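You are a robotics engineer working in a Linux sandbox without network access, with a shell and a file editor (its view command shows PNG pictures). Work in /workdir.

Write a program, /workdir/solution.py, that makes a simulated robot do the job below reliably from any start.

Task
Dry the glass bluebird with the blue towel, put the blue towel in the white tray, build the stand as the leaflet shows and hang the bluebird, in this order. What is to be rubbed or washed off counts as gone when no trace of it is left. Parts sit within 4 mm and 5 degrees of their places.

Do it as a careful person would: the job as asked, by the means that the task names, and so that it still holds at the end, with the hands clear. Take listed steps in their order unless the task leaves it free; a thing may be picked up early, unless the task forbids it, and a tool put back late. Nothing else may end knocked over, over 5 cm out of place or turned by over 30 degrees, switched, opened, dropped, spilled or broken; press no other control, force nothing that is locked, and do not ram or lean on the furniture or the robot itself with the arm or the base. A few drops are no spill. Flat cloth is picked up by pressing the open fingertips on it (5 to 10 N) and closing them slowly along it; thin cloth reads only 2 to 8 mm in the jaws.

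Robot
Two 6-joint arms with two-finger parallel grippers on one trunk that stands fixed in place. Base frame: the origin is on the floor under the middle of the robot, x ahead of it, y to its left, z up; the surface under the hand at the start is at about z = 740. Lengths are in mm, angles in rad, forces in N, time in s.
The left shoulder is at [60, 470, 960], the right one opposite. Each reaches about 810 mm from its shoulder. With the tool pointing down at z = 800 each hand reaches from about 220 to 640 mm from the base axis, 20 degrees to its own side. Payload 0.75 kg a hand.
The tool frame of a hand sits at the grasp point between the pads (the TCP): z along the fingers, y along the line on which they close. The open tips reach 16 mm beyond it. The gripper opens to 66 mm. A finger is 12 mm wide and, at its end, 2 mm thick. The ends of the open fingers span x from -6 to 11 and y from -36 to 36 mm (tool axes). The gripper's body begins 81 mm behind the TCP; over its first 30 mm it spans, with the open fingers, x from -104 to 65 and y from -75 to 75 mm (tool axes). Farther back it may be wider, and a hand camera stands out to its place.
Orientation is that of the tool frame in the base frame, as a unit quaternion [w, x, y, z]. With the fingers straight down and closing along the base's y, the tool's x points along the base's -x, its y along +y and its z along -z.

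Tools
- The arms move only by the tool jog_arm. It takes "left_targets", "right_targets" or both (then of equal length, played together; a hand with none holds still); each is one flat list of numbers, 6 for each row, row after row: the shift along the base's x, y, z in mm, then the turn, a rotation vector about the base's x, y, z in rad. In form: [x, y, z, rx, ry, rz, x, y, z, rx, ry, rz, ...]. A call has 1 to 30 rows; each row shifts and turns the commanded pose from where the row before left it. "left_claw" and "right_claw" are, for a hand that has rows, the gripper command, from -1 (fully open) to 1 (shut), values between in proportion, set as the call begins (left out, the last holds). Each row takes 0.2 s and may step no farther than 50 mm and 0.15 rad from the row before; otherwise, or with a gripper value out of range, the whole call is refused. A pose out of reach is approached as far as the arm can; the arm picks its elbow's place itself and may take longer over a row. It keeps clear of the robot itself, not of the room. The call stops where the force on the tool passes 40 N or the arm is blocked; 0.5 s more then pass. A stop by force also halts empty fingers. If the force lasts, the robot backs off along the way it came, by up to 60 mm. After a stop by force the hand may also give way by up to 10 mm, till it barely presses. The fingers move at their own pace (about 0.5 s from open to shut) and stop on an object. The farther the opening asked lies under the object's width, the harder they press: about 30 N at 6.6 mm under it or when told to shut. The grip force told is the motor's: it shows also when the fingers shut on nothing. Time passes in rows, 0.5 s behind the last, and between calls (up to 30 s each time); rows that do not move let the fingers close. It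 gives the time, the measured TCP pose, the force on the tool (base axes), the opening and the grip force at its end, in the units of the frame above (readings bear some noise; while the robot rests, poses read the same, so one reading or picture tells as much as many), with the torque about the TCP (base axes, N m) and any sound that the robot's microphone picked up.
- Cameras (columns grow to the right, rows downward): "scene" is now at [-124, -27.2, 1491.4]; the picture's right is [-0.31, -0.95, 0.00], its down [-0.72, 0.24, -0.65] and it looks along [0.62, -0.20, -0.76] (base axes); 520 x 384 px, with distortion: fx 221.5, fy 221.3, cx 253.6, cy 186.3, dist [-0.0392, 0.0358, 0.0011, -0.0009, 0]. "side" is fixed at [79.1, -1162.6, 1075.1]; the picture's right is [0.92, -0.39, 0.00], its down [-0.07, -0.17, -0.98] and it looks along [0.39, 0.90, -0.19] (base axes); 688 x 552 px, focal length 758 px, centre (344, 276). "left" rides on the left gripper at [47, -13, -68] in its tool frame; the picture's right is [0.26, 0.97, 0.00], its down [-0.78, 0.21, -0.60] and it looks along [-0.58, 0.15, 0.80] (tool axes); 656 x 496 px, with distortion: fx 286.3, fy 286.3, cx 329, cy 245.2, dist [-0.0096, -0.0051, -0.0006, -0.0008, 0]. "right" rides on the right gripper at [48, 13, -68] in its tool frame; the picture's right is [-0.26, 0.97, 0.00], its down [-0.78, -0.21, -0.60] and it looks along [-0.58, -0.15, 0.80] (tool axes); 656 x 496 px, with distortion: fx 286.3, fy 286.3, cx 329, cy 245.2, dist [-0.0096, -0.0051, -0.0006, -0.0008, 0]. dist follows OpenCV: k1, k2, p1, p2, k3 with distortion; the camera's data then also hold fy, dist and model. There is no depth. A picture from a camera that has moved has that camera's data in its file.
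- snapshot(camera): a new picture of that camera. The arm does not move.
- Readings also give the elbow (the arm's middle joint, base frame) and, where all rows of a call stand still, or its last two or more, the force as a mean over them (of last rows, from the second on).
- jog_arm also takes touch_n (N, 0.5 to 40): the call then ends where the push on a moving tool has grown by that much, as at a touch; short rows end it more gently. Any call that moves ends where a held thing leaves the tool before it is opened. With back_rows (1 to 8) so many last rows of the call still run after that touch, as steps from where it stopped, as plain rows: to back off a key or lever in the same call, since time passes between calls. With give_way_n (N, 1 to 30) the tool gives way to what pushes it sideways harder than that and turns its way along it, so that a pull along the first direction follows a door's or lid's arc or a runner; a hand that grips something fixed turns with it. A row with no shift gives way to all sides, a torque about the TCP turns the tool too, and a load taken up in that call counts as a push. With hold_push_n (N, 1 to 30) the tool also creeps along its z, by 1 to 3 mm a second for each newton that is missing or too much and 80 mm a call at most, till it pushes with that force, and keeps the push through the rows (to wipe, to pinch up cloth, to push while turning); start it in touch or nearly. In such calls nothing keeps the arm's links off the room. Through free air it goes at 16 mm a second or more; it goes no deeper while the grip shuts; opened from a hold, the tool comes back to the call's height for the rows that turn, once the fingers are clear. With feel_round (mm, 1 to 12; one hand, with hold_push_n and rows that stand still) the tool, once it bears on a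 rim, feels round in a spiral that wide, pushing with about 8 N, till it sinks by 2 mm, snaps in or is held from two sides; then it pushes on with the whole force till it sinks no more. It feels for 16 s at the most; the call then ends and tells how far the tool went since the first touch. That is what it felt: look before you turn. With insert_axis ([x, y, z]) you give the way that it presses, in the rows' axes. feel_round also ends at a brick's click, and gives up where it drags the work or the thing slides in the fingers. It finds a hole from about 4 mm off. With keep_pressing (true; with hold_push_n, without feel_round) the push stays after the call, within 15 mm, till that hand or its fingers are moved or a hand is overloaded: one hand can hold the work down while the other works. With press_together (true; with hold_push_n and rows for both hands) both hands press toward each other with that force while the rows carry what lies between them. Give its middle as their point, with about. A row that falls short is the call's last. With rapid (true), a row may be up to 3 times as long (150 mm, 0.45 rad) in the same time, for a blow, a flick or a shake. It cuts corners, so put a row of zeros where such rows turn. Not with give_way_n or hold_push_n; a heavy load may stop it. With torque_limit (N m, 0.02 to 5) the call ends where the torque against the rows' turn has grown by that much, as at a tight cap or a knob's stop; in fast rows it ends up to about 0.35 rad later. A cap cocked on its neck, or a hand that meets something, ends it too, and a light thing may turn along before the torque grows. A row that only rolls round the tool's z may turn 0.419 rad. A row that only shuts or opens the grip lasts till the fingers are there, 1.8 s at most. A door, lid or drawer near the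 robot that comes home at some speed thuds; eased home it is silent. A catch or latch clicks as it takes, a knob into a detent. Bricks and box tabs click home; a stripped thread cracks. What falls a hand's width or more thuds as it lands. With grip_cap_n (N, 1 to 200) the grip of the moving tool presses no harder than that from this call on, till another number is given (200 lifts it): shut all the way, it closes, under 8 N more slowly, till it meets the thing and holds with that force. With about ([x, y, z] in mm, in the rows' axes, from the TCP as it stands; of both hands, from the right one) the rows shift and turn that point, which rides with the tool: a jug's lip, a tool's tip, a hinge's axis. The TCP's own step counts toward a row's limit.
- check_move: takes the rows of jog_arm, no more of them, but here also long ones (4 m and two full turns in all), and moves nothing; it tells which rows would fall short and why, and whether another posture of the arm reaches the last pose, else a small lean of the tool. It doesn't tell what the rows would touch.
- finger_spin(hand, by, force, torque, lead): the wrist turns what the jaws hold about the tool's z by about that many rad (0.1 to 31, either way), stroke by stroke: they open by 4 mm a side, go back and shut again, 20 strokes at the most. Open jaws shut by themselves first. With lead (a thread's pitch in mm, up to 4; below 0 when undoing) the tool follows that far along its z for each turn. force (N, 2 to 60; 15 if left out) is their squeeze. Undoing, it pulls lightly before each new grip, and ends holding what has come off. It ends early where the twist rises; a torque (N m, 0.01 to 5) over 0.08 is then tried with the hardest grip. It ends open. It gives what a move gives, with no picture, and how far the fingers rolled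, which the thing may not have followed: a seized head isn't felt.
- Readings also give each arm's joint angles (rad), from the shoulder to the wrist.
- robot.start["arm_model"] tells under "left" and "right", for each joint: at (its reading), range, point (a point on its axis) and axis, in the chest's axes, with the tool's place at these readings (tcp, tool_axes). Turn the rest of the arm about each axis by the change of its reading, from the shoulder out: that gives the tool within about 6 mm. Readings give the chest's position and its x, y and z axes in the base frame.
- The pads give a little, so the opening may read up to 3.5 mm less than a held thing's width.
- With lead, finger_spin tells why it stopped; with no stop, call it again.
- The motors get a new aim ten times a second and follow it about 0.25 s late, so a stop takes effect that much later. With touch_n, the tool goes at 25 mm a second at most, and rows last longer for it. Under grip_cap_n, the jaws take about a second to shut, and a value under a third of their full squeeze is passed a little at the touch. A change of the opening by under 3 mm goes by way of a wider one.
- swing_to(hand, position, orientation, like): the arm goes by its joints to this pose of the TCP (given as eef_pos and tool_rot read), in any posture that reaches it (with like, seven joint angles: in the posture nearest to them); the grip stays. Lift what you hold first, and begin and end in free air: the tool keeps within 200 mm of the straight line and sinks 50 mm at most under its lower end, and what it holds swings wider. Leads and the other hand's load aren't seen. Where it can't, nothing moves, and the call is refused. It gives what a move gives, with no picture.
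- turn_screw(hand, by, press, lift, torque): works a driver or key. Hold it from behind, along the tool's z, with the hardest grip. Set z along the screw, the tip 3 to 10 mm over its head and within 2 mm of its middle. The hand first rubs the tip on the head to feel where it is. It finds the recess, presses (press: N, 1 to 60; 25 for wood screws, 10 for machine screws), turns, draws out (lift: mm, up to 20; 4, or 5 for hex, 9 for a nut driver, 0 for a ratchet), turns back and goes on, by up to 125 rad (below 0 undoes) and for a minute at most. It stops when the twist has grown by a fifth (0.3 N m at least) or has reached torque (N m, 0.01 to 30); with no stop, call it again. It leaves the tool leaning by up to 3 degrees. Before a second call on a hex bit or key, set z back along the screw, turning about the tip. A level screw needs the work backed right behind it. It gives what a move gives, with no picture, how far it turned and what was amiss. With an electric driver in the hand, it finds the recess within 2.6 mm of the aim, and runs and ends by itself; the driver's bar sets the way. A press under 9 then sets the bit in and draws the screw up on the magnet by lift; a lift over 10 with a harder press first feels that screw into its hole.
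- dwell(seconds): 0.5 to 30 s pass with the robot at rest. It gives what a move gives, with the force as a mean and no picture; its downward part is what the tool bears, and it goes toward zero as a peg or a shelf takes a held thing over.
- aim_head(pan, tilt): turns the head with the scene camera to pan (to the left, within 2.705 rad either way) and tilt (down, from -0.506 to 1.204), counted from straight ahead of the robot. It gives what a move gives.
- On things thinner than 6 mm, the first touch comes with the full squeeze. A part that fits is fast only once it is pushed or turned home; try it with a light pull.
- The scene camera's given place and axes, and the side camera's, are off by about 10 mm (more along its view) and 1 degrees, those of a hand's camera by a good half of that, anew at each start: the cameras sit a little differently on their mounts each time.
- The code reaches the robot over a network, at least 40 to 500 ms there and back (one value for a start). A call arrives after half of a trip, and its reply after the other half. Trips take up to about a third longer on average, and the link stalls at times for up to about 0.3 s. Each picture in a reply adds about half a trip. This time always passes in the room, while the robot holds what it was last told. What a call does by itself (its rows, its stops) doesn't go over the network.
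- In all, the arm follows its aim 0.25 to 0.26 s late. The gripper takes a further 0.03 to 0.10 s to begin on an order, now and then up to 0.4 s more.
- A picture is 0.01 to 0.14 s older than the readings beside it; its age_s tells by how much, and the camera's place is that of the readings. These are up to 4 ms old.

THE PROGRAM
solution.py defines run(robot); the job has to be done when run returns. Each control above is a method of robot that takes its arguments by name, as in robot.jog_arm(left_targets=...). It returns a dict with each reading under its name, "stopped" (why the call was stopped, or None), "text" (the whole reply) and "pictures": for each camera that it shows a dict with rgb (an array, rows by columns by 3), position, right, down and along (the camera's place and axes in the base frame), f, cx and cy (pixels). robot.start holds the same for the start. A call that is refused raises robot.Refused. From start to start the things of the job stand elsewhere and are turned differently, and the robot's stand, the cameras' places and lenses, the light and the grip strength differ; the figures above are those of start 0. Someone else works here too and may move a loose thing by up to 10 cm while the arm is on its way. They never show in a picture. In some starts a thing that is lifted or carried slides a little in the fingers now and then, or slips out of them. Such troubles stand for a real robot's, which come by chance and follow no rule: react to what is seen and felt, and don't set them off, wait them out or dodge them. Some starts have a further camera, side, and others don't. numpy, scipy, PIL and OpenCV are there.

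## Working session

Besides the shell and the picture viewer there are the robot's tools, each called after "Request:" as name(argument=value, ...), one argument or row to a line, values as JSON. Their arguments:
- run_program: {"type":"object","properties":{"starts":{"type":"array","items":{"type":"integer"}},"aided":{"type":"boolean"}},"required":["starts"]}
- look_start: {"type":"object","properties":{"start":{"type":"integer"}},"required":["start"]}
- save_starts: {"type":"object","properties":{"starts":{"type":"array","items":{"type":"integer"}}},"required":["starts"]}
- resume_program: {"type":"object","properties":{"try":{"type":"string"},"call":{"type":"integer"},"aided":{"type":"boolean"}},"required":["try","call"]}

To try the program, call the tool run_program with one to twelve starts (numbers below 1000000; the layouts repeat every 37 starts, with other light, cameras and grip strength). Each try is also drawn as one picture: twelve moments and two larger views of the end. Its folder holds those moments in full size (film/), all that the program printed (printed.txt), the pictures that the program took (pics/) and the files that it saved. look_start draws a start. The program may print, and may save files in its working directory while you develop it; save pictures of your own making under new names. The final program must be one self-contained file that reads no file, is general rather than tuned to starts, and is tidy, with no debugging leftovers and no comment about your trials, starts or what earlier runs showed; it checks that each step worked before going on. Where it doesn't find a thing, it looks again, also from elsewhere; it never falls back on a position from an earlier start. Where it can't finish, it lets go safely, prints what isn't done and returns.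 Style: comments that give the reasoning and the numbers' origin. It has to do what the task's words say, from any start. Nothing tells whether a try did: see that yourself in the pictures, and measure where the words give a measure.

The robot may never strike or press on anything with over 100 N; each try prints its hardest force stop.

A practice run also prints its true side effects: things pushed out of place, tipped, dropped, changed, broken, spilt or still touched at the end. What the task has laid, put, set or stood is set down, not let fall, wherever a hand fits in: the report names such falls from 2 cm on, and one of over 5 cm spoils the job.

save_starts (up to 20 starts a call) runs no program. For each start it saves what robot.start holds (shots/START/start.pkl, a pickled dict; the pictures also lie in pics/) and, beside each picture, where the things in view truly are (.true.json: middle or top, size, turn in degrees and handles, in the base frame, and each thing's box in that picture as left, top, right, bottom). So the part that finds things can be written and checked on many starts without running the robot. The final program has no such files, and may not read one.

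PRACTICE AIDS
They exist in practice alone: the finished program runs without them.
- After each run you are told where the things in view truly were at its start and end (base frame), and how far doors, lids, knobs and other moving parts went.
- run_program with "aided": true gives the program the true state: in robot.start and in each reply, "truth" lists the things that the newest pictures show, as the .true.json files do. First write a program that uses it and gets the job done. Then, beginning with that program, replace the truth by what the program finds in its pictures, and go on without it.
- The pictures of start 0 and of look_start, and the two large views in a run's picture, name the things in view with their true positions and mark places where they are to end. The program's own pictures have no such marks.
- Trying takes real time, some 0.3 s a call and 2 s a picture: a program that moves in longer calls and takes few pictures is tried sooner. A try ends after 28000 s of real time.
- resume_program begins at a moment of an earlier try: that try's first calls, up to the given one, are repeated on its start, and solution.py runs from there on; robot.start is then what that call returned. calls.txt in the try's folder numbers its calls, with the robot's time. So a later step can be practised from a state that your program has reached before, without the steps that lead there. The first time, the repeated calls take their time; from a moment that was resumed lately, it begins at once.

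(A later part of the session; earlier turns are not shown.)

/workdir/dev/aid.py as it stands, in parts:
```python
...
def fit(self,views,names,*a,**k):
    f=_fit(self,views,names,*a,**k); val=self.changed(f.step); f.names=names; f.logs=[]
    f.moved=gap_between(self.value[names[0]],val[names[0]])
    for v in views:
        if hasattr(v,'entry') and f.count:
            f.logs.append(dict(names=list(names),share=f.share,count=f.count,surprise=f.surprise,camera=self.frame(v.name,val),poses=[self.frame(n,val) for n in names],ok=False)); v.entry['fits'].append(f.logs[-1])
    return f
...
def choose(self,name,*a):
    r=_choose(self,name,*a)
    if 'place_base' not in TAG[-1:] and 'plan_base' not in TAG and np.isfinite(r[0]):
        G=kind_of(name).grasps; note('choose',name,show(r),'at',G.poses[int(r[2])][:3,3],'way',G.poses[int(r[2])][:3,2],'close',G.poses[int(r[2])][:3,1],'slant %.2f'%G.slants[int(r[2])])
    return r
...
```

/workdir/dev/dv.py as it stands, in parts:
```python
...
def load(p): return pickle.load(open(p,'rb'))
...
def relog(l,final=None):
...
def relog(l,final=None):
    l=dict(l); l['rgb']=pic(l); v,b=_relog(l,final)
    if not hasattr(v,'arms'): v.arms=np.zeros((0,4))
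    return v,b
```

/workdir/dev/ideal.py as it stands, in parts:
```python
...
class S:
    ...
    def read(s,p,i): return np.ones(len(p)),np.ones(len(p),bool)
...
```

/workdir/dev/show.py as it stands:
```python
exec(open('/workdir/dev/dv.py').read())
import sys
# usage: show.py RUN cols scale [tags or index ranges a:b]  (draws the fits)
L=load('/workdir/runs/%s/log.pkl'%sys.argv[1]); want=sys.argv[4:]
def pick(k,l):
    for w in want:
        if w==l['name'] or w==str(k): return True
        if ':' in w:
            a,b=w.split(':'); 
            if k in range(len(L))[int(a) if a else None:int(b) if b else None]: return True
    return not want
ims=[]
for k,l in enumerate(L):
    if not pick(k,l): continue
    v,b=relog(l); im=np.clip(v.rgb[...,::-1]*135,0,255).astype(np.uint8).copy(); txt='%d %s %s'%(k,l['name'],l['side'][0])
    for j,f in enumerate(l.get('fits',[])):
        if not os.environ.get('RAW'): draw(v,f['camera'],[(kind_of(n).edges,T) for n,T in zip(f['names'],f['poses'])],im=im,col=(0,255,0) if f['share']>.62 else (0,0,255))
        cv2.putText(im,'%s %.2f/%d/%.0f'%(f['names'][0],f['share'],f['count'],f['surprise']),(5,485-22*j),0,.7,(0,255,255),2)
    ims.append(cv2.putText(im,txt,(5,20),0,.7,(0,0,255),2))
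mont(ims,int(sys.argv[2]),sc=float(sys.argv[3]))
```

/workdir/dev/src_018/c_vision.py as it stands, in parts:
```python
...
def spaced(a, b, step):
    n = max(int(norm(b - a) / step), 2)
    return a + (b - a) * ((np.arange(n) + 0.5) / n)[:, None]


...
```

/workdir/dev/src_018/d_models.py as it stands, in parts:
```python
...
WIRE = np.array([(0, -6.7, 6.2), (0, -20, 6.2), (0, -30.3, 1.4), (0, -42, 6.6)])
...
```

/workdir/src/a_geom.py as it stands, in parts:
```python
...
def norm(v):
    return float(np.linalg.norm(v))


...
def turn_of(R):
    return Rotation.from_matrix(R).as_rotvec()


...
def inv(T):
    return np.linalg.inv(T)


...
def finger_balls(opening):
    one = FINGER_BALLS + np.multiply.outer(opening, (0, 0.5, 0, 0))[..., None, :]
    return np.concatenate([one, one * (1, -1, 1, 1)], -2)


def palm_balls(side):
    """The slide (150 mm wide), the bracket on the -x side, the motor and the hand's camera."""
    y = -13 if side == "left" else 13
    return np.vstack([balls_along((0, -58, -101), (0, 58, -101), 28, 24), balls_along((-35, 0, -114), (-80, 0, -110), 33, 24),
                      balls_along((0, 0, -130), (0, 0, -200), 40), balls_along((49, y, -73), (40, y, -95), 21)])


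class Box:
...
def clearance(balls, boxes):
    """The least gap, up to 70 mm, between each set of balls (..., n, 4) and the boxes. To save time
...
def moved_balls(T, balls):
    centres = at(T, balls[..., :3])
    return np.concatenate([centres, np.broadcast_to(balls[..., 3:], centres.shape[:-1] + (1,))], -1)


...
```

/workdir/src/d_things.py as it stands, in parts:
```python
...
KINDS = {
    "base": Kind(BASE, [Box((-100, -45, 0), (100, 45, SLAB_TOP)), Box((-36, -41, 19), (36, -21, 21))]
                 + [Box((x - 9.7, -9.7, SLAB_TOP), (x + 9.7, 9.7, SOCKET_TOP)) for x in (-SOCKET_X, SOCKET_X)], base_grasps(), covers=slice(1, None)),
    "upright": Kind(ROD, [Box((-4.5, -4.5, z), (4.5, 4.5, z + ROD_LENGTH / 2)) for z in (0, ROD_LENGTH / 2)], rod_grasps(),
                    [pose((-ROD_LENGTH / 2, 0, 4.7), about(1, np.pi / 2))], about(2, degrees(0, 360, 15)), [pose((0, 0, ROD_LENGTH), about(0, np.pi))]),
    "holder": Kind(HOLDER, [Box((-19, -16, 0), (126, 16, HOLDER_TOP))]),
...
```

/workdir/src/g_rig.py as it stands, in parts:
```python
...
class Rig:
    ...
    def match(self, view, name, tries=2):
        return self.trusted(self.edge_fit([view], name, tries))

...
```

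View /workdir/dev/m.png

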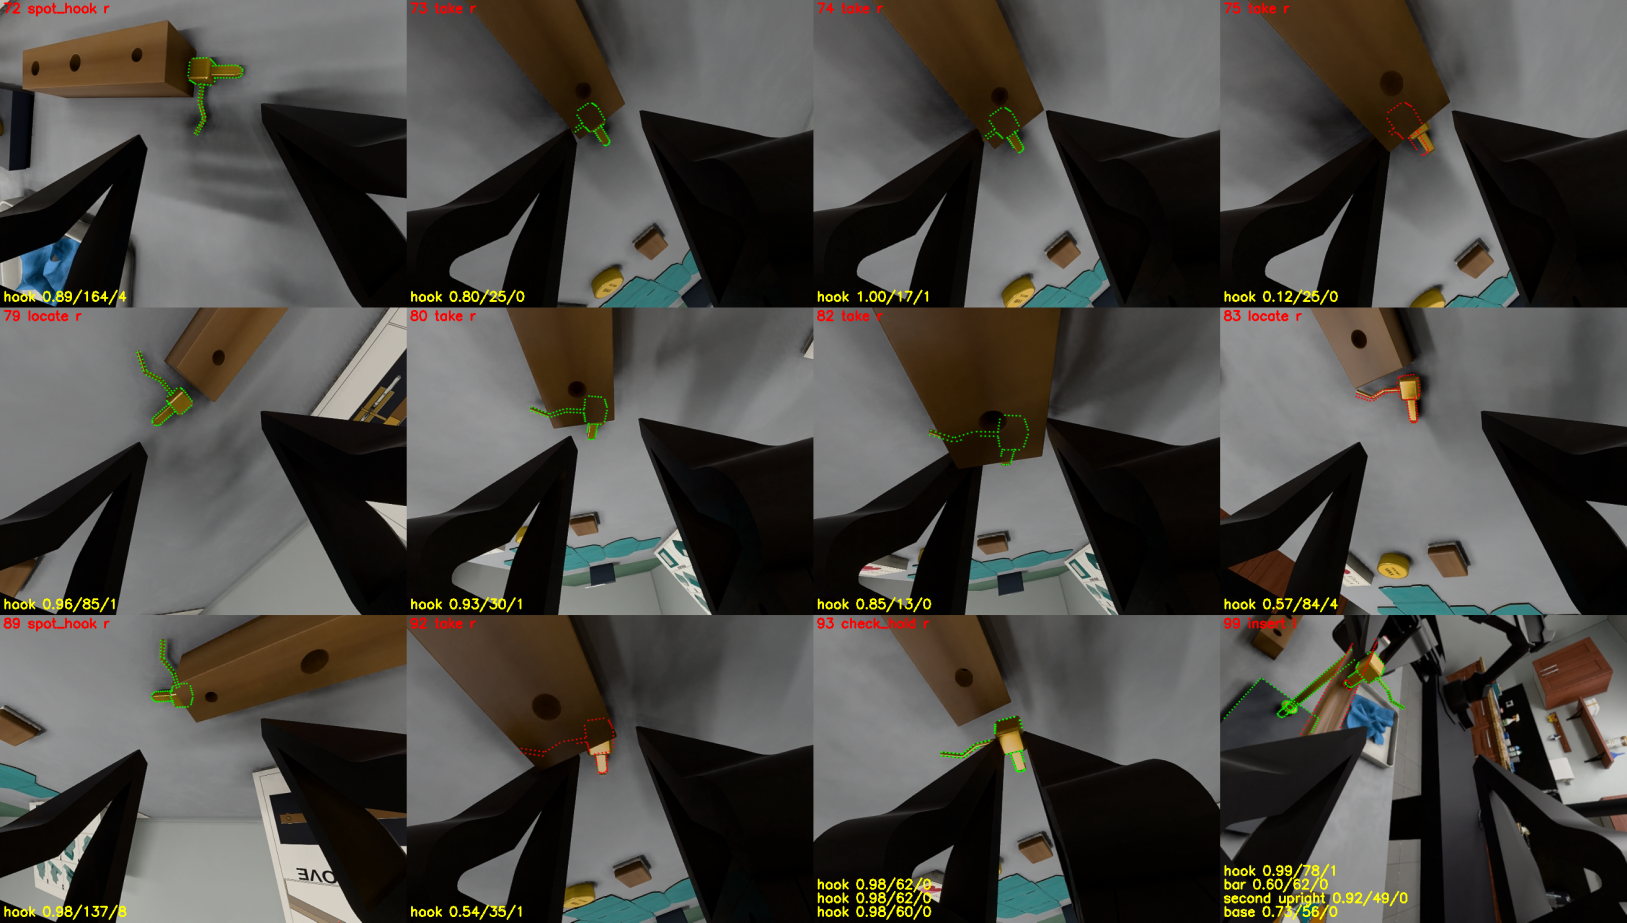

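```bash
cd /workdir && grep -n -A22 '^FINGER_BALLS\|^def finger_balls' src/a_geom.py | head -60; cat dev/zoom.py | head -20; cat > /tmp/a.py <<'EOF'
exec(open('dev/dv.py').read())
L=load('runs/020_start213/log.pkl')
for i in (94,99,105):
    h=L[i]['value']['hook']; G=inv(h); print(i,'tool in hook frame\n',G[:3])
    B=moved_balls(G,finger_balls(13)); k=np.argsort(B[:,2]-B[:,3]); 
    bar=[Box((-90,-8,-16),(90,8,0))]
    print('clear',clearance(B,bar), 'palm',clearance(moved_balls(G,palm_balls('right')),bar))
EOF
python3 /tmp/a.py
```

```text
183:FINGER_BALLS = np.vstack([balls_along((x0, y, z), (x1, y, z), r, 1.7 * r) for x0, x1, y, z, r in (
184-    (0, 7.5, 1.3, 14.2, 1.9), (-0.5, 7.3, 2.6, 10, 2.7), (-1.5, 7.4, 4.1, 4.5, 3.6), (-3, 7.4, 6, -2.5, 4.8),
185-    (-4, 7.6, 8.4, -11, 6.3), (-6, 8.3, 11.2, -21, 8.2), (-6, 8, 17, -35, 13), (-3, 5, 18, -52, 17), (0, 0, 18, -68, 21))])
186-
187-
188:def finger_balls(opening):
189-    one = FINGER_BALLS + np.multiply.outer(opening, (0, 0.5, 0, 0))[..., None, :]
190-    return np.concatenate([one, one * (1, -1, 1, 1)], -2)
191-
192-
193-def palm_balls(side):
194-    """The slide (150 mm wide), the bracket on the -x side, the motor and the hand's camera."""
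195-    y = -13 if side == "left" else 13
196-    return np.vstack([balls_along((0, -58, -101), (0, 58, -101), 28, 24), balls_along((-35, 0, -114), (-80, 0, -110), 33, 24),
197-                      balls_along((0, 0, -130), (0, 0, -200), 40), balls_along((49, y, -73), (40, y, -95), 21)])
198-
199-
200-class Box:
201-    def __init__(self, low, high, T=np.eye(4)):
202-        low, high = np.asarray(low, float), np.asarray(high, float)
203-        self.frame, self.half = T @ pose((low + high) / 2), (high - low) / 2
204-
205-    def moved(self, T):
206-        return Box(-self.half, self.half, T @ self.frame)
207-
208-    def distance(self, p):
209-        d = np.abs((p - self.frame[:3, 3]) @ self.frame[:3, :3]) - self.half
210-        return np.linalg.norm(np.maximum(d, 0), axis=-1) + np.minimum(d.max(-1), 0)
# zoom.py RUN x0,y0,x1,y1 scale idx[:fit]...  outline (green good, red miss, blue weak) and found edges (yellow)
exec(open('/workdir/dev/dv.py').read())
L=load('/workdir/runs/%s/log.pkl'%sys.argv[1]); c=list(map(int,sys.argv[2].split(','))); sc=float(sys.argv[3]); ims=[]
for a in sys.argv[4:]:
    i,j=(list(map(int,a.split(':')))+[-1])[:2]; l=L[i]; v,b=relog(l); f=l['fits'][j]; T=f['poses'][0]; cam=f['camera']
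    im=cv2.resize(np.clip(np.maximum(v.rgb[...,::-1],0)**.7*170,0,255).astype(np.uint8),None,fx=sc,fy=sc,interpolation=cv2.INTER_CUBIC)
    rows=visible_outline(v,cam,[(kind_of(f['names'][0]).edges,T)],0); e,n,s=find_edges(v,cam,T,rows,2); p=v.pixel(at(T,rows[:,:3]),cam); m=((e-p)*n).sum(1)
    for pp,ss,mm in zip(p,s,m): cv2.circle(im,tuple(np.int32(((pp+.5)*sc-.5)*16)),24,(255,100,0) if ss<.022 else (0,255,0) if abs(mm)<1 else (0,0,255),-1,cv2.LINE_AA,4)
    im=im[int(c[1]*sc):int(c[3]*sc),int(c[0]*sc):int(c[2]*sc)].copy(); ims.append(cv2.putText(im,'%s %s %.2f'%(a,f['names'][0],f['share']),(5,20),0,.6,(0,255,255),2))
mont(ims,min(len(ims),3))
94 tool in hook frame
 [[-0.13  0.03 -0.99 19.27]
 [-0.02  1.    0.03 -0.04]
 [ 0.99  0.03 -0.12  2.6 ]]
clear -2.3930928165808965 palm 5.373413450281255
99 tool in hook frame
 [[-0.13  0.02 -0.99 18.92]
 [-0.02  1.    0.03 -0.08]
 [ 0.99  0.02 -0.13  2.46]]
clear -1.941268748192126 palm 5.321407571415293
105 tool in hook frame
 [[-0.12  0.02 -0.99 19.09]
 [-0.02  1.    0.02 -0.08]
 [ 0.99  0.02 -0.12  2.27]]
clear -2.510501412225498 palm 4.885667251529846
```

```bash
cd /workdir && for r in 220 187 204; do echo == $r; grep -n -B9 -A1 -E "TROUBLE.*hook" runs/020_start$r/trace.txt | grep -v -E 'recover|locate' | cut -c1-150; grep -E "choose hook" runs/020_start$r/trace.txt | tail -2 | cut -c1-150; done
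```

```text
== 220
254-  531  71 mount hook
256-  535  72     fit hook 0.76/67/2 d0.4/1.0
257-  535  72   relay hook . -> <G115:5.4,.> 2s
258-  535  72   choose hook <18.79,R,10350> at [  0.   -1.7 -24.4] way [ 0.  -0.1  1. ] close [-1.  0.  0.] slant 0.00
259-  535  72   take R hook 10350
260-  541  73     fit hook 0.69/74/1 d0.3/0.3
261-  543  74     fit hook 0.68/73/0 d0.1/0.1
262-  547  75     fit hook 0.61/66/0 d0.2/0.0
263:  552  75     TROUBLE the jaws read 0.1 mm on the hook
--
286-  592  81       line miss [11.9 -3.   9.7] F [-1. -3. 19.] gap 13.1
287-  592  81       let_go R (529,-347,754;-110) .
288-  596  81         line miss [-0.4  0.6 -1.3] F [13.  4. -7.] gap 25.0
290-  601  82     fit hook 0.59/63/4 d3.2/9.5
291-  601  82   relay hook . -> <G197:5.4,.> 3s
292-  601  82   choose hook <9.77,R,5200> at [13.4 -0.  -7. ] way [-0.8  0.   0.6] close [0. 1. 0.] slant 0.00
293-  601  82   take R hook 5200
294-  613  83     NOFIT hook 0.22/81/7 d1.0/7.8
295:  613  83     TROUBLE the hook is not where it was
  601  82   choose hook <9.77,R,5200> at [13.4 -0.  -7. ] way [-0.8  0.   0.6] close [0. 1. 0.] slant 0.00
  631  86   choose hook <1.49,R,2000> at [ 0.   0.8 20.5] way [ 0.  -0.3 -0.9] close [1. 0. 0.] slant 0.00
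== 187
250-  532  72 mount hook
252-  540  73     fit hook 0.80/81/2 d0.3/0.2
253-  540  73   relay hook . -> <G139:5.4,.> 1s
254-  540  73   choose hook <15.62,R,5092> at [13.1 -8.8 -4.1] way [-0.6  0.4  0.7] close [-0.4 -0.9  0.2] slant 0.50
255-  540  73   take R hook 5092
256-  546  74     fit hook 0.82/44/3 d0.6/0.1
257-  548  75     fit hook 0.78/51/0 d0.1/0.1
258-  550  76     NOFIT hook 0.13/61/0 d0.0/0.1
259:  550  76     TROUBLE the hook has shifted under the fingers
--
263-  558  77     NOFIT hook 0.26/69/4 d0.4/0.1
264-  558  77     spot_hook .
265-  567  79       fit hook 0.91/158/0 d1.1/0.6
266-  567  79   relay hook . -> <G145:5.4,.> 1s
267-  567  79   choose hook <15.71,R,12298> at [ 10.4  -4.4 -18.4] way [-0.6  0.4  0.7] close [ 0.1 -0.8  0.6] slant 0.62
268-  567  79   take R hook 12298
269-  582  80     fit hook 0.90/83/10 d1.0/0.4
270-  584  81     fit hook 0.89/70/1 d0.1/0.1
271-  590  82     fit hook 0.87/53/2 d0.2/0.1
272:  598  82     TROUBLE the jaws read 8.4 mm on the hook
  671  91   choose hook <10.26,R,5200> at [13.4 -0.  -7. ] way [-0.8  0.   0.6] close [0. 1. 0.] slant 0.00
  724  97   choose hook <2.55,R,5900> at [18.5 -0.   9.9] way [-0.9  0.  -0.4] close [0. 1. 0.] slant 0.00
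== 204
259-  508  72     seated bar -> True 9s
260-  508  72 mount hook
262-  514  73     fit hook 0.97/64/1 d2.4/0.9
263-  514  73   choose hook <2.76,R,6300> at [13.7 -0.  19.1] way [-0.6  0.  -0.8] close [0. 1. 0.] slant 0.00
264-  514  73   take R hook 6300
265-  523  74     fit hook 0.98/63/7 d0.7/0.7
266-  525  75     fit hook 0.96/55/1 d0.1/0.4
267-  527  76     NOFIT hook 0.03/36/0 d0.0/0.0
268:  527  76     TROUBLE the hook has shifted under the fingers
  547  79   choose hook <10.21,R,11800> at [ 11.3   0.  -18.3] way [-1.   0.   0.3] close [0. 1. 0.] slant 0.00
  582  85   choose hook <2.50,R,6000> at [17.8 -0.  12.4] way [-0.9  0.  -0.5] close [0. 1. 0.] slant 0.00
```

```bash
cd /workdir && python3 dev/show.py 020_start220 4 0.6 71 73 74 81 && cp dev/m.png /tmp/m1.png && python3 dev/show.py 020_start187 4 0.6 73 74 75 81 && cp dev/m.png /tmp/m2.png && python3 dev/show.py 020_start204 4 0.6 72 73 74 75 && python3 -c "
import cv2,numpy as np
cv2.imwrite('dev/m.png',np.vstack([cv2.imread(f) for f in ('/tmp/m1.png','/tmp/m2.png','dev/m.png')]))"; sed -n '/mount hook/,$p' runs/020_start220/trace.txt | cut -c1-150 | sed -n 11,36p; grep -n "hook" runs/020_start220/trace.txt | head -8
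```

```text
  552  75 recover
  555  75   line miss [-1.2  1.4 -0.1] F [14.  4. -6.] gap 14.1
  556  75 mount hook
  556  75   locate hook
  560  76     fit hook 0.56/77/0 d0.2/0.1
  560  76   relay hook . -> <G116:5.4,.> 2s
  560  76   choose hook <18.79,R,150> at [ 0.  -1.8 -4.4] way [ 0.  -0.1  1. ] close [-1.  0.  0.] slant 0.00
  560  76   take R hook 150
  566  77     fit hook 0.71/72/0 d0.1/0.0
  568  78     fit hook 0.67/69/0 d0.1/0.0
  571  79     fit hook 0.53/70/0 d0.2/0.0
  575  79     line miss [ 0.7  1.1 -1.9] F [20.  5. -9.] gap 13.1
  577  79     line miss [-1.   0.6 -5. ] F [ 1. -1. -8.] gap 13.1
  577  79     check_hold R
  577  80       fit hook 0.58/48/1 d3.8/3.6
  577  80   best_goal R G1:0.0 -> . 0s
  577  80   put_by R G1:0.0
  577  80     relay hook . -> <G116:5.4,.> 1s
  577  80     best_goal R G116:5.4 -> (529,-347,754;-110) 0s
  577  80     set_down R (529,-347,754;-110)
  587  80       check_hold R
  587  81         fit hook 0.56/48/0 d0.3/0.4
  592  81       line miss [11.9 -3.   9.7] F [-1. -3. 19.] gap 13.1
  592  81       let_go R (529,-347,754;-110) .
  596  81         line miss [-0.4  0.6 -1.3] F [13.  4. -7.] gap 25.0
  596  81   locate hook
24:   41  13   spot_hook .
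25:   59  15     fit hook 0.68/139/5 d6.7/15.2
90:  251  28   relay hook . -> <G123:7.9,.> 2s
107:  295  32   relay hook . -> <G137:8.0,.> 1s
254:  531  71 mount hook
255:  531  71   locate hook
256:  535  72     fit hook 0.76/67/2 d0.4/1.0
257:  535  72   relay hook . -> <G115:5.4,.> 2s
```

View /workdir/dev/m.png

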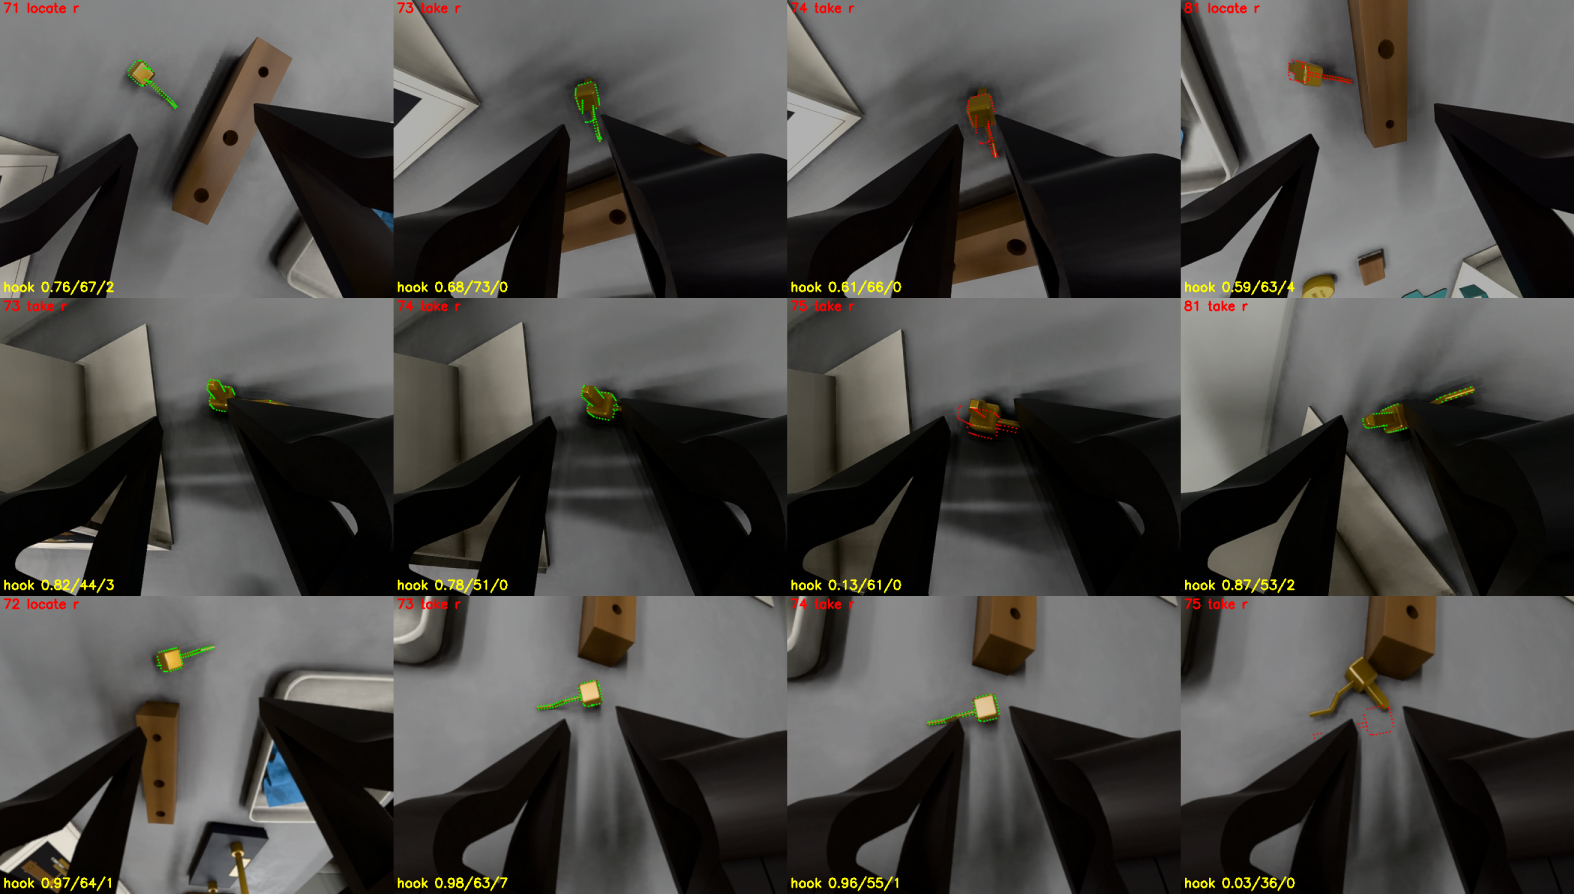

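```bash
cd /workdir && sed -n '/^# The hook/,/^$/p' src/d_models.py; cat > /tmp/a.py <<'EOF'
exec(open('dev/dv.py').read())
import re
for f in sorted(glob.glob('runs/020*/trace.txt')):
    T=open(f).read().split('\n'); L=None
    for i,l in enumerate(T):
        m=re.match(r'\s*\d+\s+(\d+)\s+take (\w) hook (\d+)',l)
        if not m: continue
        L=L or load(f.replace('trace.txt','log.pkl')); n,k=int(m.group(1)),int(m.group(3))
        if n+2>=len(L) or any(L[n+j]['name']!='take' for j in range(3)): continue
        e=L[n+2]; v,b=relog(e); G=KINDS['hook'].grasps; real=inv(b['hook'])@b[e['side']]; P=G.poses[k]
        d=(inv(P)@real); fit=e['fits'][-1] if e['fits'] else None
        wire=np.vstack([spaced(a,c,1) for a,c in zip(WIRE,WIRE[1:])])
        def gapw(X): B=moved_balls(X,finger_balls(G.openings[k])); return (np.linalg.norm(B[:,None,:3]-wire,axis=-1)-B[:,3:]).min()-1.1
        print(f[5:18],k,'close',P[:3,1].round(1),'slant %.2f'%G.slants[k],'err tool xyz',d[:3,3].round(1),'deg %.1f'%(57*norm(turn_of(d[:3,:3]))),'wire gap plan %.1f real %.1f'%(gapw(P),gapw(real)),'share %.2f'%(fit['share'] if fit else -1))
EOF
python3 /tmp/a.py
```

```text
# The hook: origin under the middle of its cube, the peg toward -z, the wire toward -y.
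CUBE, PEG = 14.5, 19.3
WIRE = np.array([(0, -6.7, 6.2), (0, -20, 6.2), (0, -30.3, 1.4), (0, -42, 6.6)])
HOOK = [cuboid((-6.7, -6.7, 0), (6.7, 6.7, CUBE), YELLOW, 2.0, rounding=1.5),
        cuboid((-2.8, -2.8, 2.8 - PEG), (2.8, 2.8, 0), YELLOW, 2.0, [(2, 0), (2, 1)]),
        Prism((-1.6, 1.6, -1.6, 1.6, -PEG), (-2.8, 2.8, -2.8, 2.8, 2.8 - PEG), YELLOW, 1.5, [(2, 1)])]
HOOK += [Cylinder(a, b, 1.1, YELLOW, 2.0) for a, b in zip(WIRE, WIRE[1:])]

020_start187/ 5092 close [-0.4 -0.9  0.2] slant 0.50 err tool xyz [ 6.4 -0.5  0.3] deg 0.3 wire gap plan -2.5 real -0.7 share 0.13
020_start187/ 12298 close [ 0.1 -0.8  0.6] slant 0.62 err tool xyz [ 1.5 -2.3  1.3] deg 0.2 wire gap plan 2.8 real 3.1 share 0.87
020_start187/ 9644 close [0.9 0.3 0.3] slant 0.45 err tool xyz [-0.7 -0.   1.9] deg 0.3 wire gap plan 15.4 real 15.6 share 0.90
020_start187/ 5200 close [0. 1. 0.] slant 0.00 err tool xyz [-0.5  0.5  0.5] deg 0.4 wire gap plan 1.4 real 1.1 share 0.96
020_start187/ 5900 close [0. 1. 0.] slant 0.00 err tool xyz [ 1.1 -0.5  0.5] deg 0.2 wire gap plan 1.4 real 0.8 share 0.81
020_start192/ 3466 close [-1.  -0.2 -0. ] slant 0.23 err tool xyz [-0.   0.7 -0.6] deg 0.2 wire gap plan 9.4 real 9.8 share 0.82
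020_start193/ 1750 close [-1.  0.  0.] slant 0.00 err tool xyz [ 0.8  2.5 -1. ] deg 0.4 wire gap plan 12.6 real 10.5 share 0.92
020_start193/ 2000 close [1. 0. 0.] slant 0.00 err tool xyz [1.3 1.3 1.5] deg 0.2 wire gap plan 12.5 real 11.3 share 0.91
020_start195/ 2200 close [1. 0. 0.] slant 0.00 err tool xyz [-1.6  1.1  0.4] deg 0.1 wire gap plan 12.5 real 11.1 share 0.97
020_start195/ 1950 close [-1.  0.  0.] slant 0.00 err tool xyz [-1.5  4.   0.8] deg 0.6 wire gap plan 12.4 real 8.5 share 1.00
020_start196/ 1850 close [-1.  0.  0.] slant 0.00 err tool xyz [-0.   0.5  1.3] deg 0.1 wire gap plan 12.5 real 11.8 share 0.82
020_start204/ 7350 close [ 0. -1.  0.] slant 0.00 err tool xyz [-0.3 -1.2 -0.7] deg 0.2 wire gap plan 1.4 real 2.1 share 0.86
020_start204/ 6300 close [0. 1. 0.] slant 0.00 err tool xyz [ 1.2 -0.3  0.8] deg 0.2 wire gap plan 1.4 real 0.5 share 0.03
020_start204/ 11800 close [0. 1. 0.] slant 0.00 err tool xyz [ 1.2 -1.   0.6] deg 0.1 wire gap plan 10.0 real 8.7 share 0.94
020_start204/ 6000 close [0. 1. 0.] slant 0.00 err tool xyz [-2.  -1.7  0.8] deg 0.1 wire gap plan 1.4 real 0.6 share 0.96
020_start207/ 2150 close [-1.  0.  0.] slant 0.00 err tool xyz [ 1.1 -0.9  1.7] deg 0.4 wire gap plan 12.4 real 11.3 share 0.91
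020_start213/ 5708 close [ 0.4  0.9 -0.2] slant 0.50 err tool xyz [-3.3  7.3 -2.7] deg 0.9 wire gap plan -1.5 real -1.7 share 0.12
020_start213/ 5812 close [0.1 0.9 0.4] slant 0.48 err tool xyz [0.1 0.7 0.4] deg 0.3 wire gap plan 0.9 real 0.8 share 0.85
020_start213/ 5714 close [0.2 1.  0.2] slant 0.31 err tool xyz [-2.3  2.9 -1. ] deg 0.4 wire gap plan -2.6 real -0.6 share 0.54
020_start214/ 6166 close [ 0.2 -1.   0.1] slant 0.23 err tool xyz [-1.3 -1.1  0.2] deg 0.3 wire gap plan 5.0 real 4.4 share 0.94
020_start215/ 2150 close [-1.  0.  0.] slant 0.00 err tool xyz [-0.2  0.1  2.5] deg 0.4 wire gap plan 12.4 real 12.4 share 0.94
020_start215/ 2100 close [1. 0. 0.] slant 0.00 err tool xyz [-1.8  2.6 -2.1] deg 0.7 wire gap plan 12.5 real 9.8 share 0.94
020_start217/ 1850 close [-1.  0.  0.] slant 0.00 err tool xyz [ 0.5 -1.  -2.3] deg 0.7 wire gap plan 12.5 real 12.4 share 0.97
020_start220/ 10350 close [-1.  0.  0.] slant 0.00 err tool xyz [-0.2 -2.5  0.1] deg 0.4 wire gap plan 17.3 real 15.9 share 0.61
020_start220/ 150 close [-1.  0.  0.] slant 0.00 err tool xyz [-1.  -1.7 -0.2] deg 0.1 wire gap plan 12.9 real 11.0 share 0.53
020_start220/ 2000 close [1. 0. 0.] slant 0.00 err tool xyz [ 1.9  0.2 -0.7] deg 0.2 wire gap plan 12.5 real 12.9 share 0.86
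```

```bash
cd /workdir && for f in runs/01[89]*/trace.txt runs/020*/trace.txt; do grep -A1 -E ' locate hook' $f | grep -oE '(fit|NOFIT) hook [0-9.]+' ; done | awk '{print $3}' | sort -n | tr '\n' ' '; echo; echo adopt; for f in runs/01[89]*/trace.txt runs/020*/trace.txt; do grep -A1 -E ' spot_hook' $f | grep -oE '(fit|NOFIT) hook [0-9./]+' ; done | awk '{print $3}' | sort -n | tr '\n' ' '; python3 dev/zoom.py 020_start220 0,0,656,496 1 13 14; sed -n 40,80p dev/dv.py | grep -n -A14 'def relog'
```

```text
0.00 0.05 0.26 0.36 0.53 0.54 0.56 0.57 0.57 0.59 0.76 0.80 0.80 0.81 0.82 0.85 0.86 0.88 0.88 0.89 0.89 0.90 0.90 0.91 0.91 0.92 0.92 0.93 0.93 0.94 0.94 0.94 0.94 0.94 0.95 0.95 0.96 0.96 0.96 0.97 0.97 0.97 0.97 0.97 0.97 0.99 0.99 0.99 1.00 1.00 1.00 1.00 1.00 1.00 1.00 
adopt
0.68/139/5 0.83/145/2 0.85/162/1 0.86/136/1 0.88/127/5 0.89/131/0 0.89/150/4 0.89/164/4 0.90/147/7 0.90/161/2 0.91/132/14 0.91/158/0 0.92/138/6 0.92/141/1 0.92/166/0 0.93/153/5 0.93/159/5 0.94/103/2 0.94/106/4 0.94/126/1 0.94/133/1 0.94/142/2 0.94/170/1 0.95/124/2 0.95/168/4 0.96/134/2 0.96/137/1 0.96/139/1 0.96/145/2 0.96/163/2 0.96/166/1 0.97/141/3 0.97/147/1 0.97/153/4 0.98/128/1 0.98/137/8 0.99/108/2 0.99/137/1 0.99/140/3 0.99/143/1 0.99/143/4 0.99/148/1 0.99/150/2 21:def relog(l,final=None):
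22-    "View and Belief of a log entry; with final, the later (better) arm errors are used"
23-    v=View.__new__(View); v.__dict__.update(l['view']); v.rgb=l['rgb'].astype(np.float32)/110
24-    b=Belief(); b.value=dict(l['value']); b.parent=dict(l['parent']); b.joints=dict(l['joints']); b.slot=dict(l['slot']); b.P=l['P'].astype(float)
25-    if final is not None:
26-        for k in ('left','right','left camera','right camera'): b.value[k]=final['value'][k]
27-        for k in ('left slack','right slack'): b.value[k]=np.zeros(6)
28-    if l['side'] in SHOULDER:
29-        v.camera=b[v.name]; v.hidden=finger_mask(v,b.value[v.name],l['opening'])
30-    else: v.hidden=np.zeros(v.rgb.shape[:2],bool)
31-    return v,b
32-def ortho(v,T,xr,yr,res,z=0):
33-    "picture of the plane z of frame T; x to the right, y up"
34-    X,Y=np.meshgrid(np.arange(xr[0],xr[1],res),np.arange(yr[1],yr[0],-res))
35-    px=v.pixel(at(T,np.stack([X,Y,z+0*X],-1))).astype(np.float32)
```

View /workdir/dev/m.png

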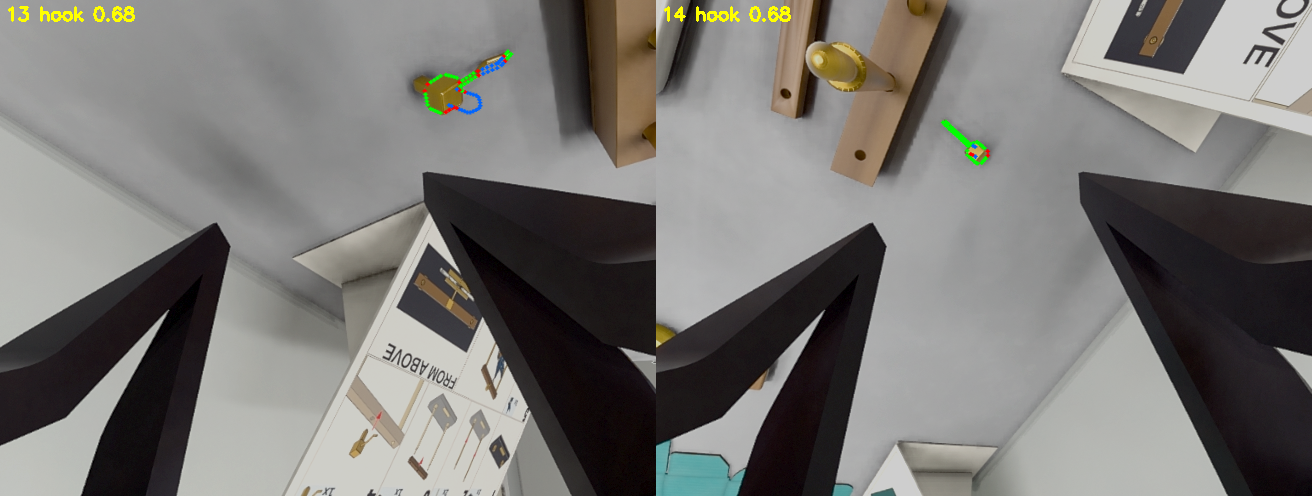

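```bash
cd /workdir && sed -n '/mount bird/,$p' runs/020_start192/trace.txt | cut -c1-150 | head -90
```

```text
  639  86 mount bird
  639  86   locate bird
  652  87     fit bird 0.96/248/0 d0.0/0.0
  652  87   choose bird <3.09,L,18> at [ 14.8 -24.8  16.8] way [ 0.  -0.2 -1. ] close [-1.  0.  0.] slant 0.00
  652  87   take L bird 18
  661  88     fit bird 0.98/232/2 d0.1/0.0
  663  89     fit bird 0.98/235/2 d0.0/0.0
  665  90     fit bird 0.97/233/1 d0.0/0.0
  673  90     line miss [-1.5  1.3 -3.1] F [ 9. -6. -6.] gap 43.6
  675  90     line miss [-1.4  1.8 -4.4] F [ 4. -3. -7.] gap 43.6
  675  90     check_hold L
  675  91       fit bird 0.97/214/22 d4.4/3.1
  675  91   best_goal L G12:0.0 -> (419,-53,873;-126) 0s
  685  91   REPLY clock: 685.1 left_eef_pos: [449.1, 69.9, 881.5] left_tool_rot: [0.617, 0.024, 0.785, -0.039] left_wrist_force: [-3.1, 6.1, 2.1] left
  685  91   TROUBLE the bird slipped out of the left hand
  685  91 recover
  685  91 mount bird
  685  91   locate bird
  697  93     fit bird 0.89/481/6 d1.4/19.8
  697  93   locate bird
  703  94     fit bird 0.96/247/1 d0.6/0.1
  703  94   locate base
  713  95     fit base 0.93/107/0 d0.5/0.3
  713  95   choose bird <5.17,L,108> at [-32.5  11.8  17. ] way [ 0.  0. -1.] close [ 0. -1.  0.] slant 0.00
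  713  95   take L bird 108
  719  96     fit bird 0.98/234/4 d0.9/0.1
  721  97     fit bird 0.97/232/1 d0.1/0.1
  724  98     fit bird 0.90/232/3 d0.1/0.1
  730  98     TROUBLE the jaws read 0.0 mm on the bird
  730  98 recover
  733  98   line miss [-2.9  2.5 -6.5] F [11. -8. -6.] gap 14.3
  734  98 mount bird
  734  98   locate bird
  746  99     NOFIT bird 0.32/248/1 d0.2/0.0
  746  99     fit bird 0.66/208/0 d1.9/0.4
  746  99   locate base
  756 100     NOFIT base 0.88/145/0 d0.4/0.3
  756 100     NOFIT base 0.88/144/0 d0.2/3.0
  756 100     fit base 0.88/145/0 d0.4/0.3
  756 100   choose bird <8.33,L,116> at [-35.9  11.8  16.2] way [ 0.3  0.  -0.9] close [ 0. -1.  0.] slant 0.00
  756 100   relay bird . -> <G94:7.2,.> 1s
  756 100   choose bird <14.15,L,460> at [-11.4 -72.   17. ] way [ 0.  0. -1.] close [ 1.  -0.1  0. ] slant 0.00
  756 100   take L bird 116
  763 101     NOFIT bird 0.17/208/6 d2.0/0.0
  763 101     NOFIT bird 0.36/196/0 d4.4/0.8
  763 101     NOFIT bird 0.20/210/2 d0.9/0.1
  763 101     TROUBLE the bird is not where it was
  763 101 recover
  766 101 mount bird
  766 101   locate bird
  776 102     NOFIT bird 0.59/207/22 d2.7/0.2
  776 102     NOFIT bird 0.68/201/0 d2.2/3.1
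  776 102     fit bird 0.60/207/22 d2.8/0.2
  776 102   locate base
  787 103     fit base 0.78/120/0 d0.7/0.1
  787 103   choose bird <9.16,L,118> at [-29.4  11.8  18.6] way [ 0.3  0.  -0.9] close [0. 1. 0.] slant 0.00
  787 103   relay bird . -> <G90:7.2,.> 1s
  787 103   choose bird <14.08,L,460> at [-11.4 -72.   17. ] way [ 0.  0. -1.] close [ 1.  -0.1  0. ] slant 0.00
  787 103   take L bird 118
  795 104     NOFIT bird 0.15/170/1 d0.5/0.0
  795 104     TROUBLE the bird is not where it was
  795 104 recover
  798 104 mount bird
  798 104   locate bird
  809 105     NOFIT bird 0.35/204/10 d1.2/0.1
  809 105     NOFIT bird 0.58/196/0 d1.9/1.2
  809 105     NOFIT bird 0.35/204/10 d1.1/0.1
  815 106     NOFIT bird 0.30/389/10 d1.0/0.1
  815 106     NOFIT bird 0.49/373/10 d1.8/4.5
  815 106     NOFIT bird 0.32/388/14 d0.7/0.0
  825 107     fit bird 0.93/714/3 d6.3/12.2
  825 107   locate base
  838 108     NOFIT base 0.91/186/0 d0.2/0.0
  838 108     NOFIT base 0.91/184/0 d2.8/0.2
  838 108     fit base 0.91/185/0 d0.2/0.0
  838 108   relay bird . -> <G95:7.1,.> 1s
  838 108   choose bird <12.34,L,32> at [ 14.8 -38.7  15.1] way [ 0.   0.5 -0.9] close [1. 0. 0.] slant 0.00
  838 108   take L bird 32
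  848 109     fit bird 0.99/216/1 d0.3/0.1
  851 110     fit bird 0.98/217/0 d0.0/0.0
  853 111     fit bird 0.99/212/1 d0.1/0.0
  858 111     line miss [-1.4  2.4 -4.1] F [ 5. -6. -8.] gap 44.2
  860 111     line miss [-0.8  0.9 -3.4] F [ 3. -3. -9.] gap 44.2
  860 111     check_hold L
  860 112       fit bird 0.99/210/15 d1.9/2.9
  860 112   best_goal L G12:0.0 -> . 0s
  860 112   put_by L G12:0.0
  860 112     relay bird . -> <G87:7.1,.> 1s
  860 112     best_goal L G87:7.1 -> (337,133,740;177) 0s
  860 112     set_down L (337,133,740;177)
```

```bash
cd /workdir && python3 dev/show.py 020_start192 4 0.6 90 92 93 95 97 98 101 106
```

```text
(no output)
```

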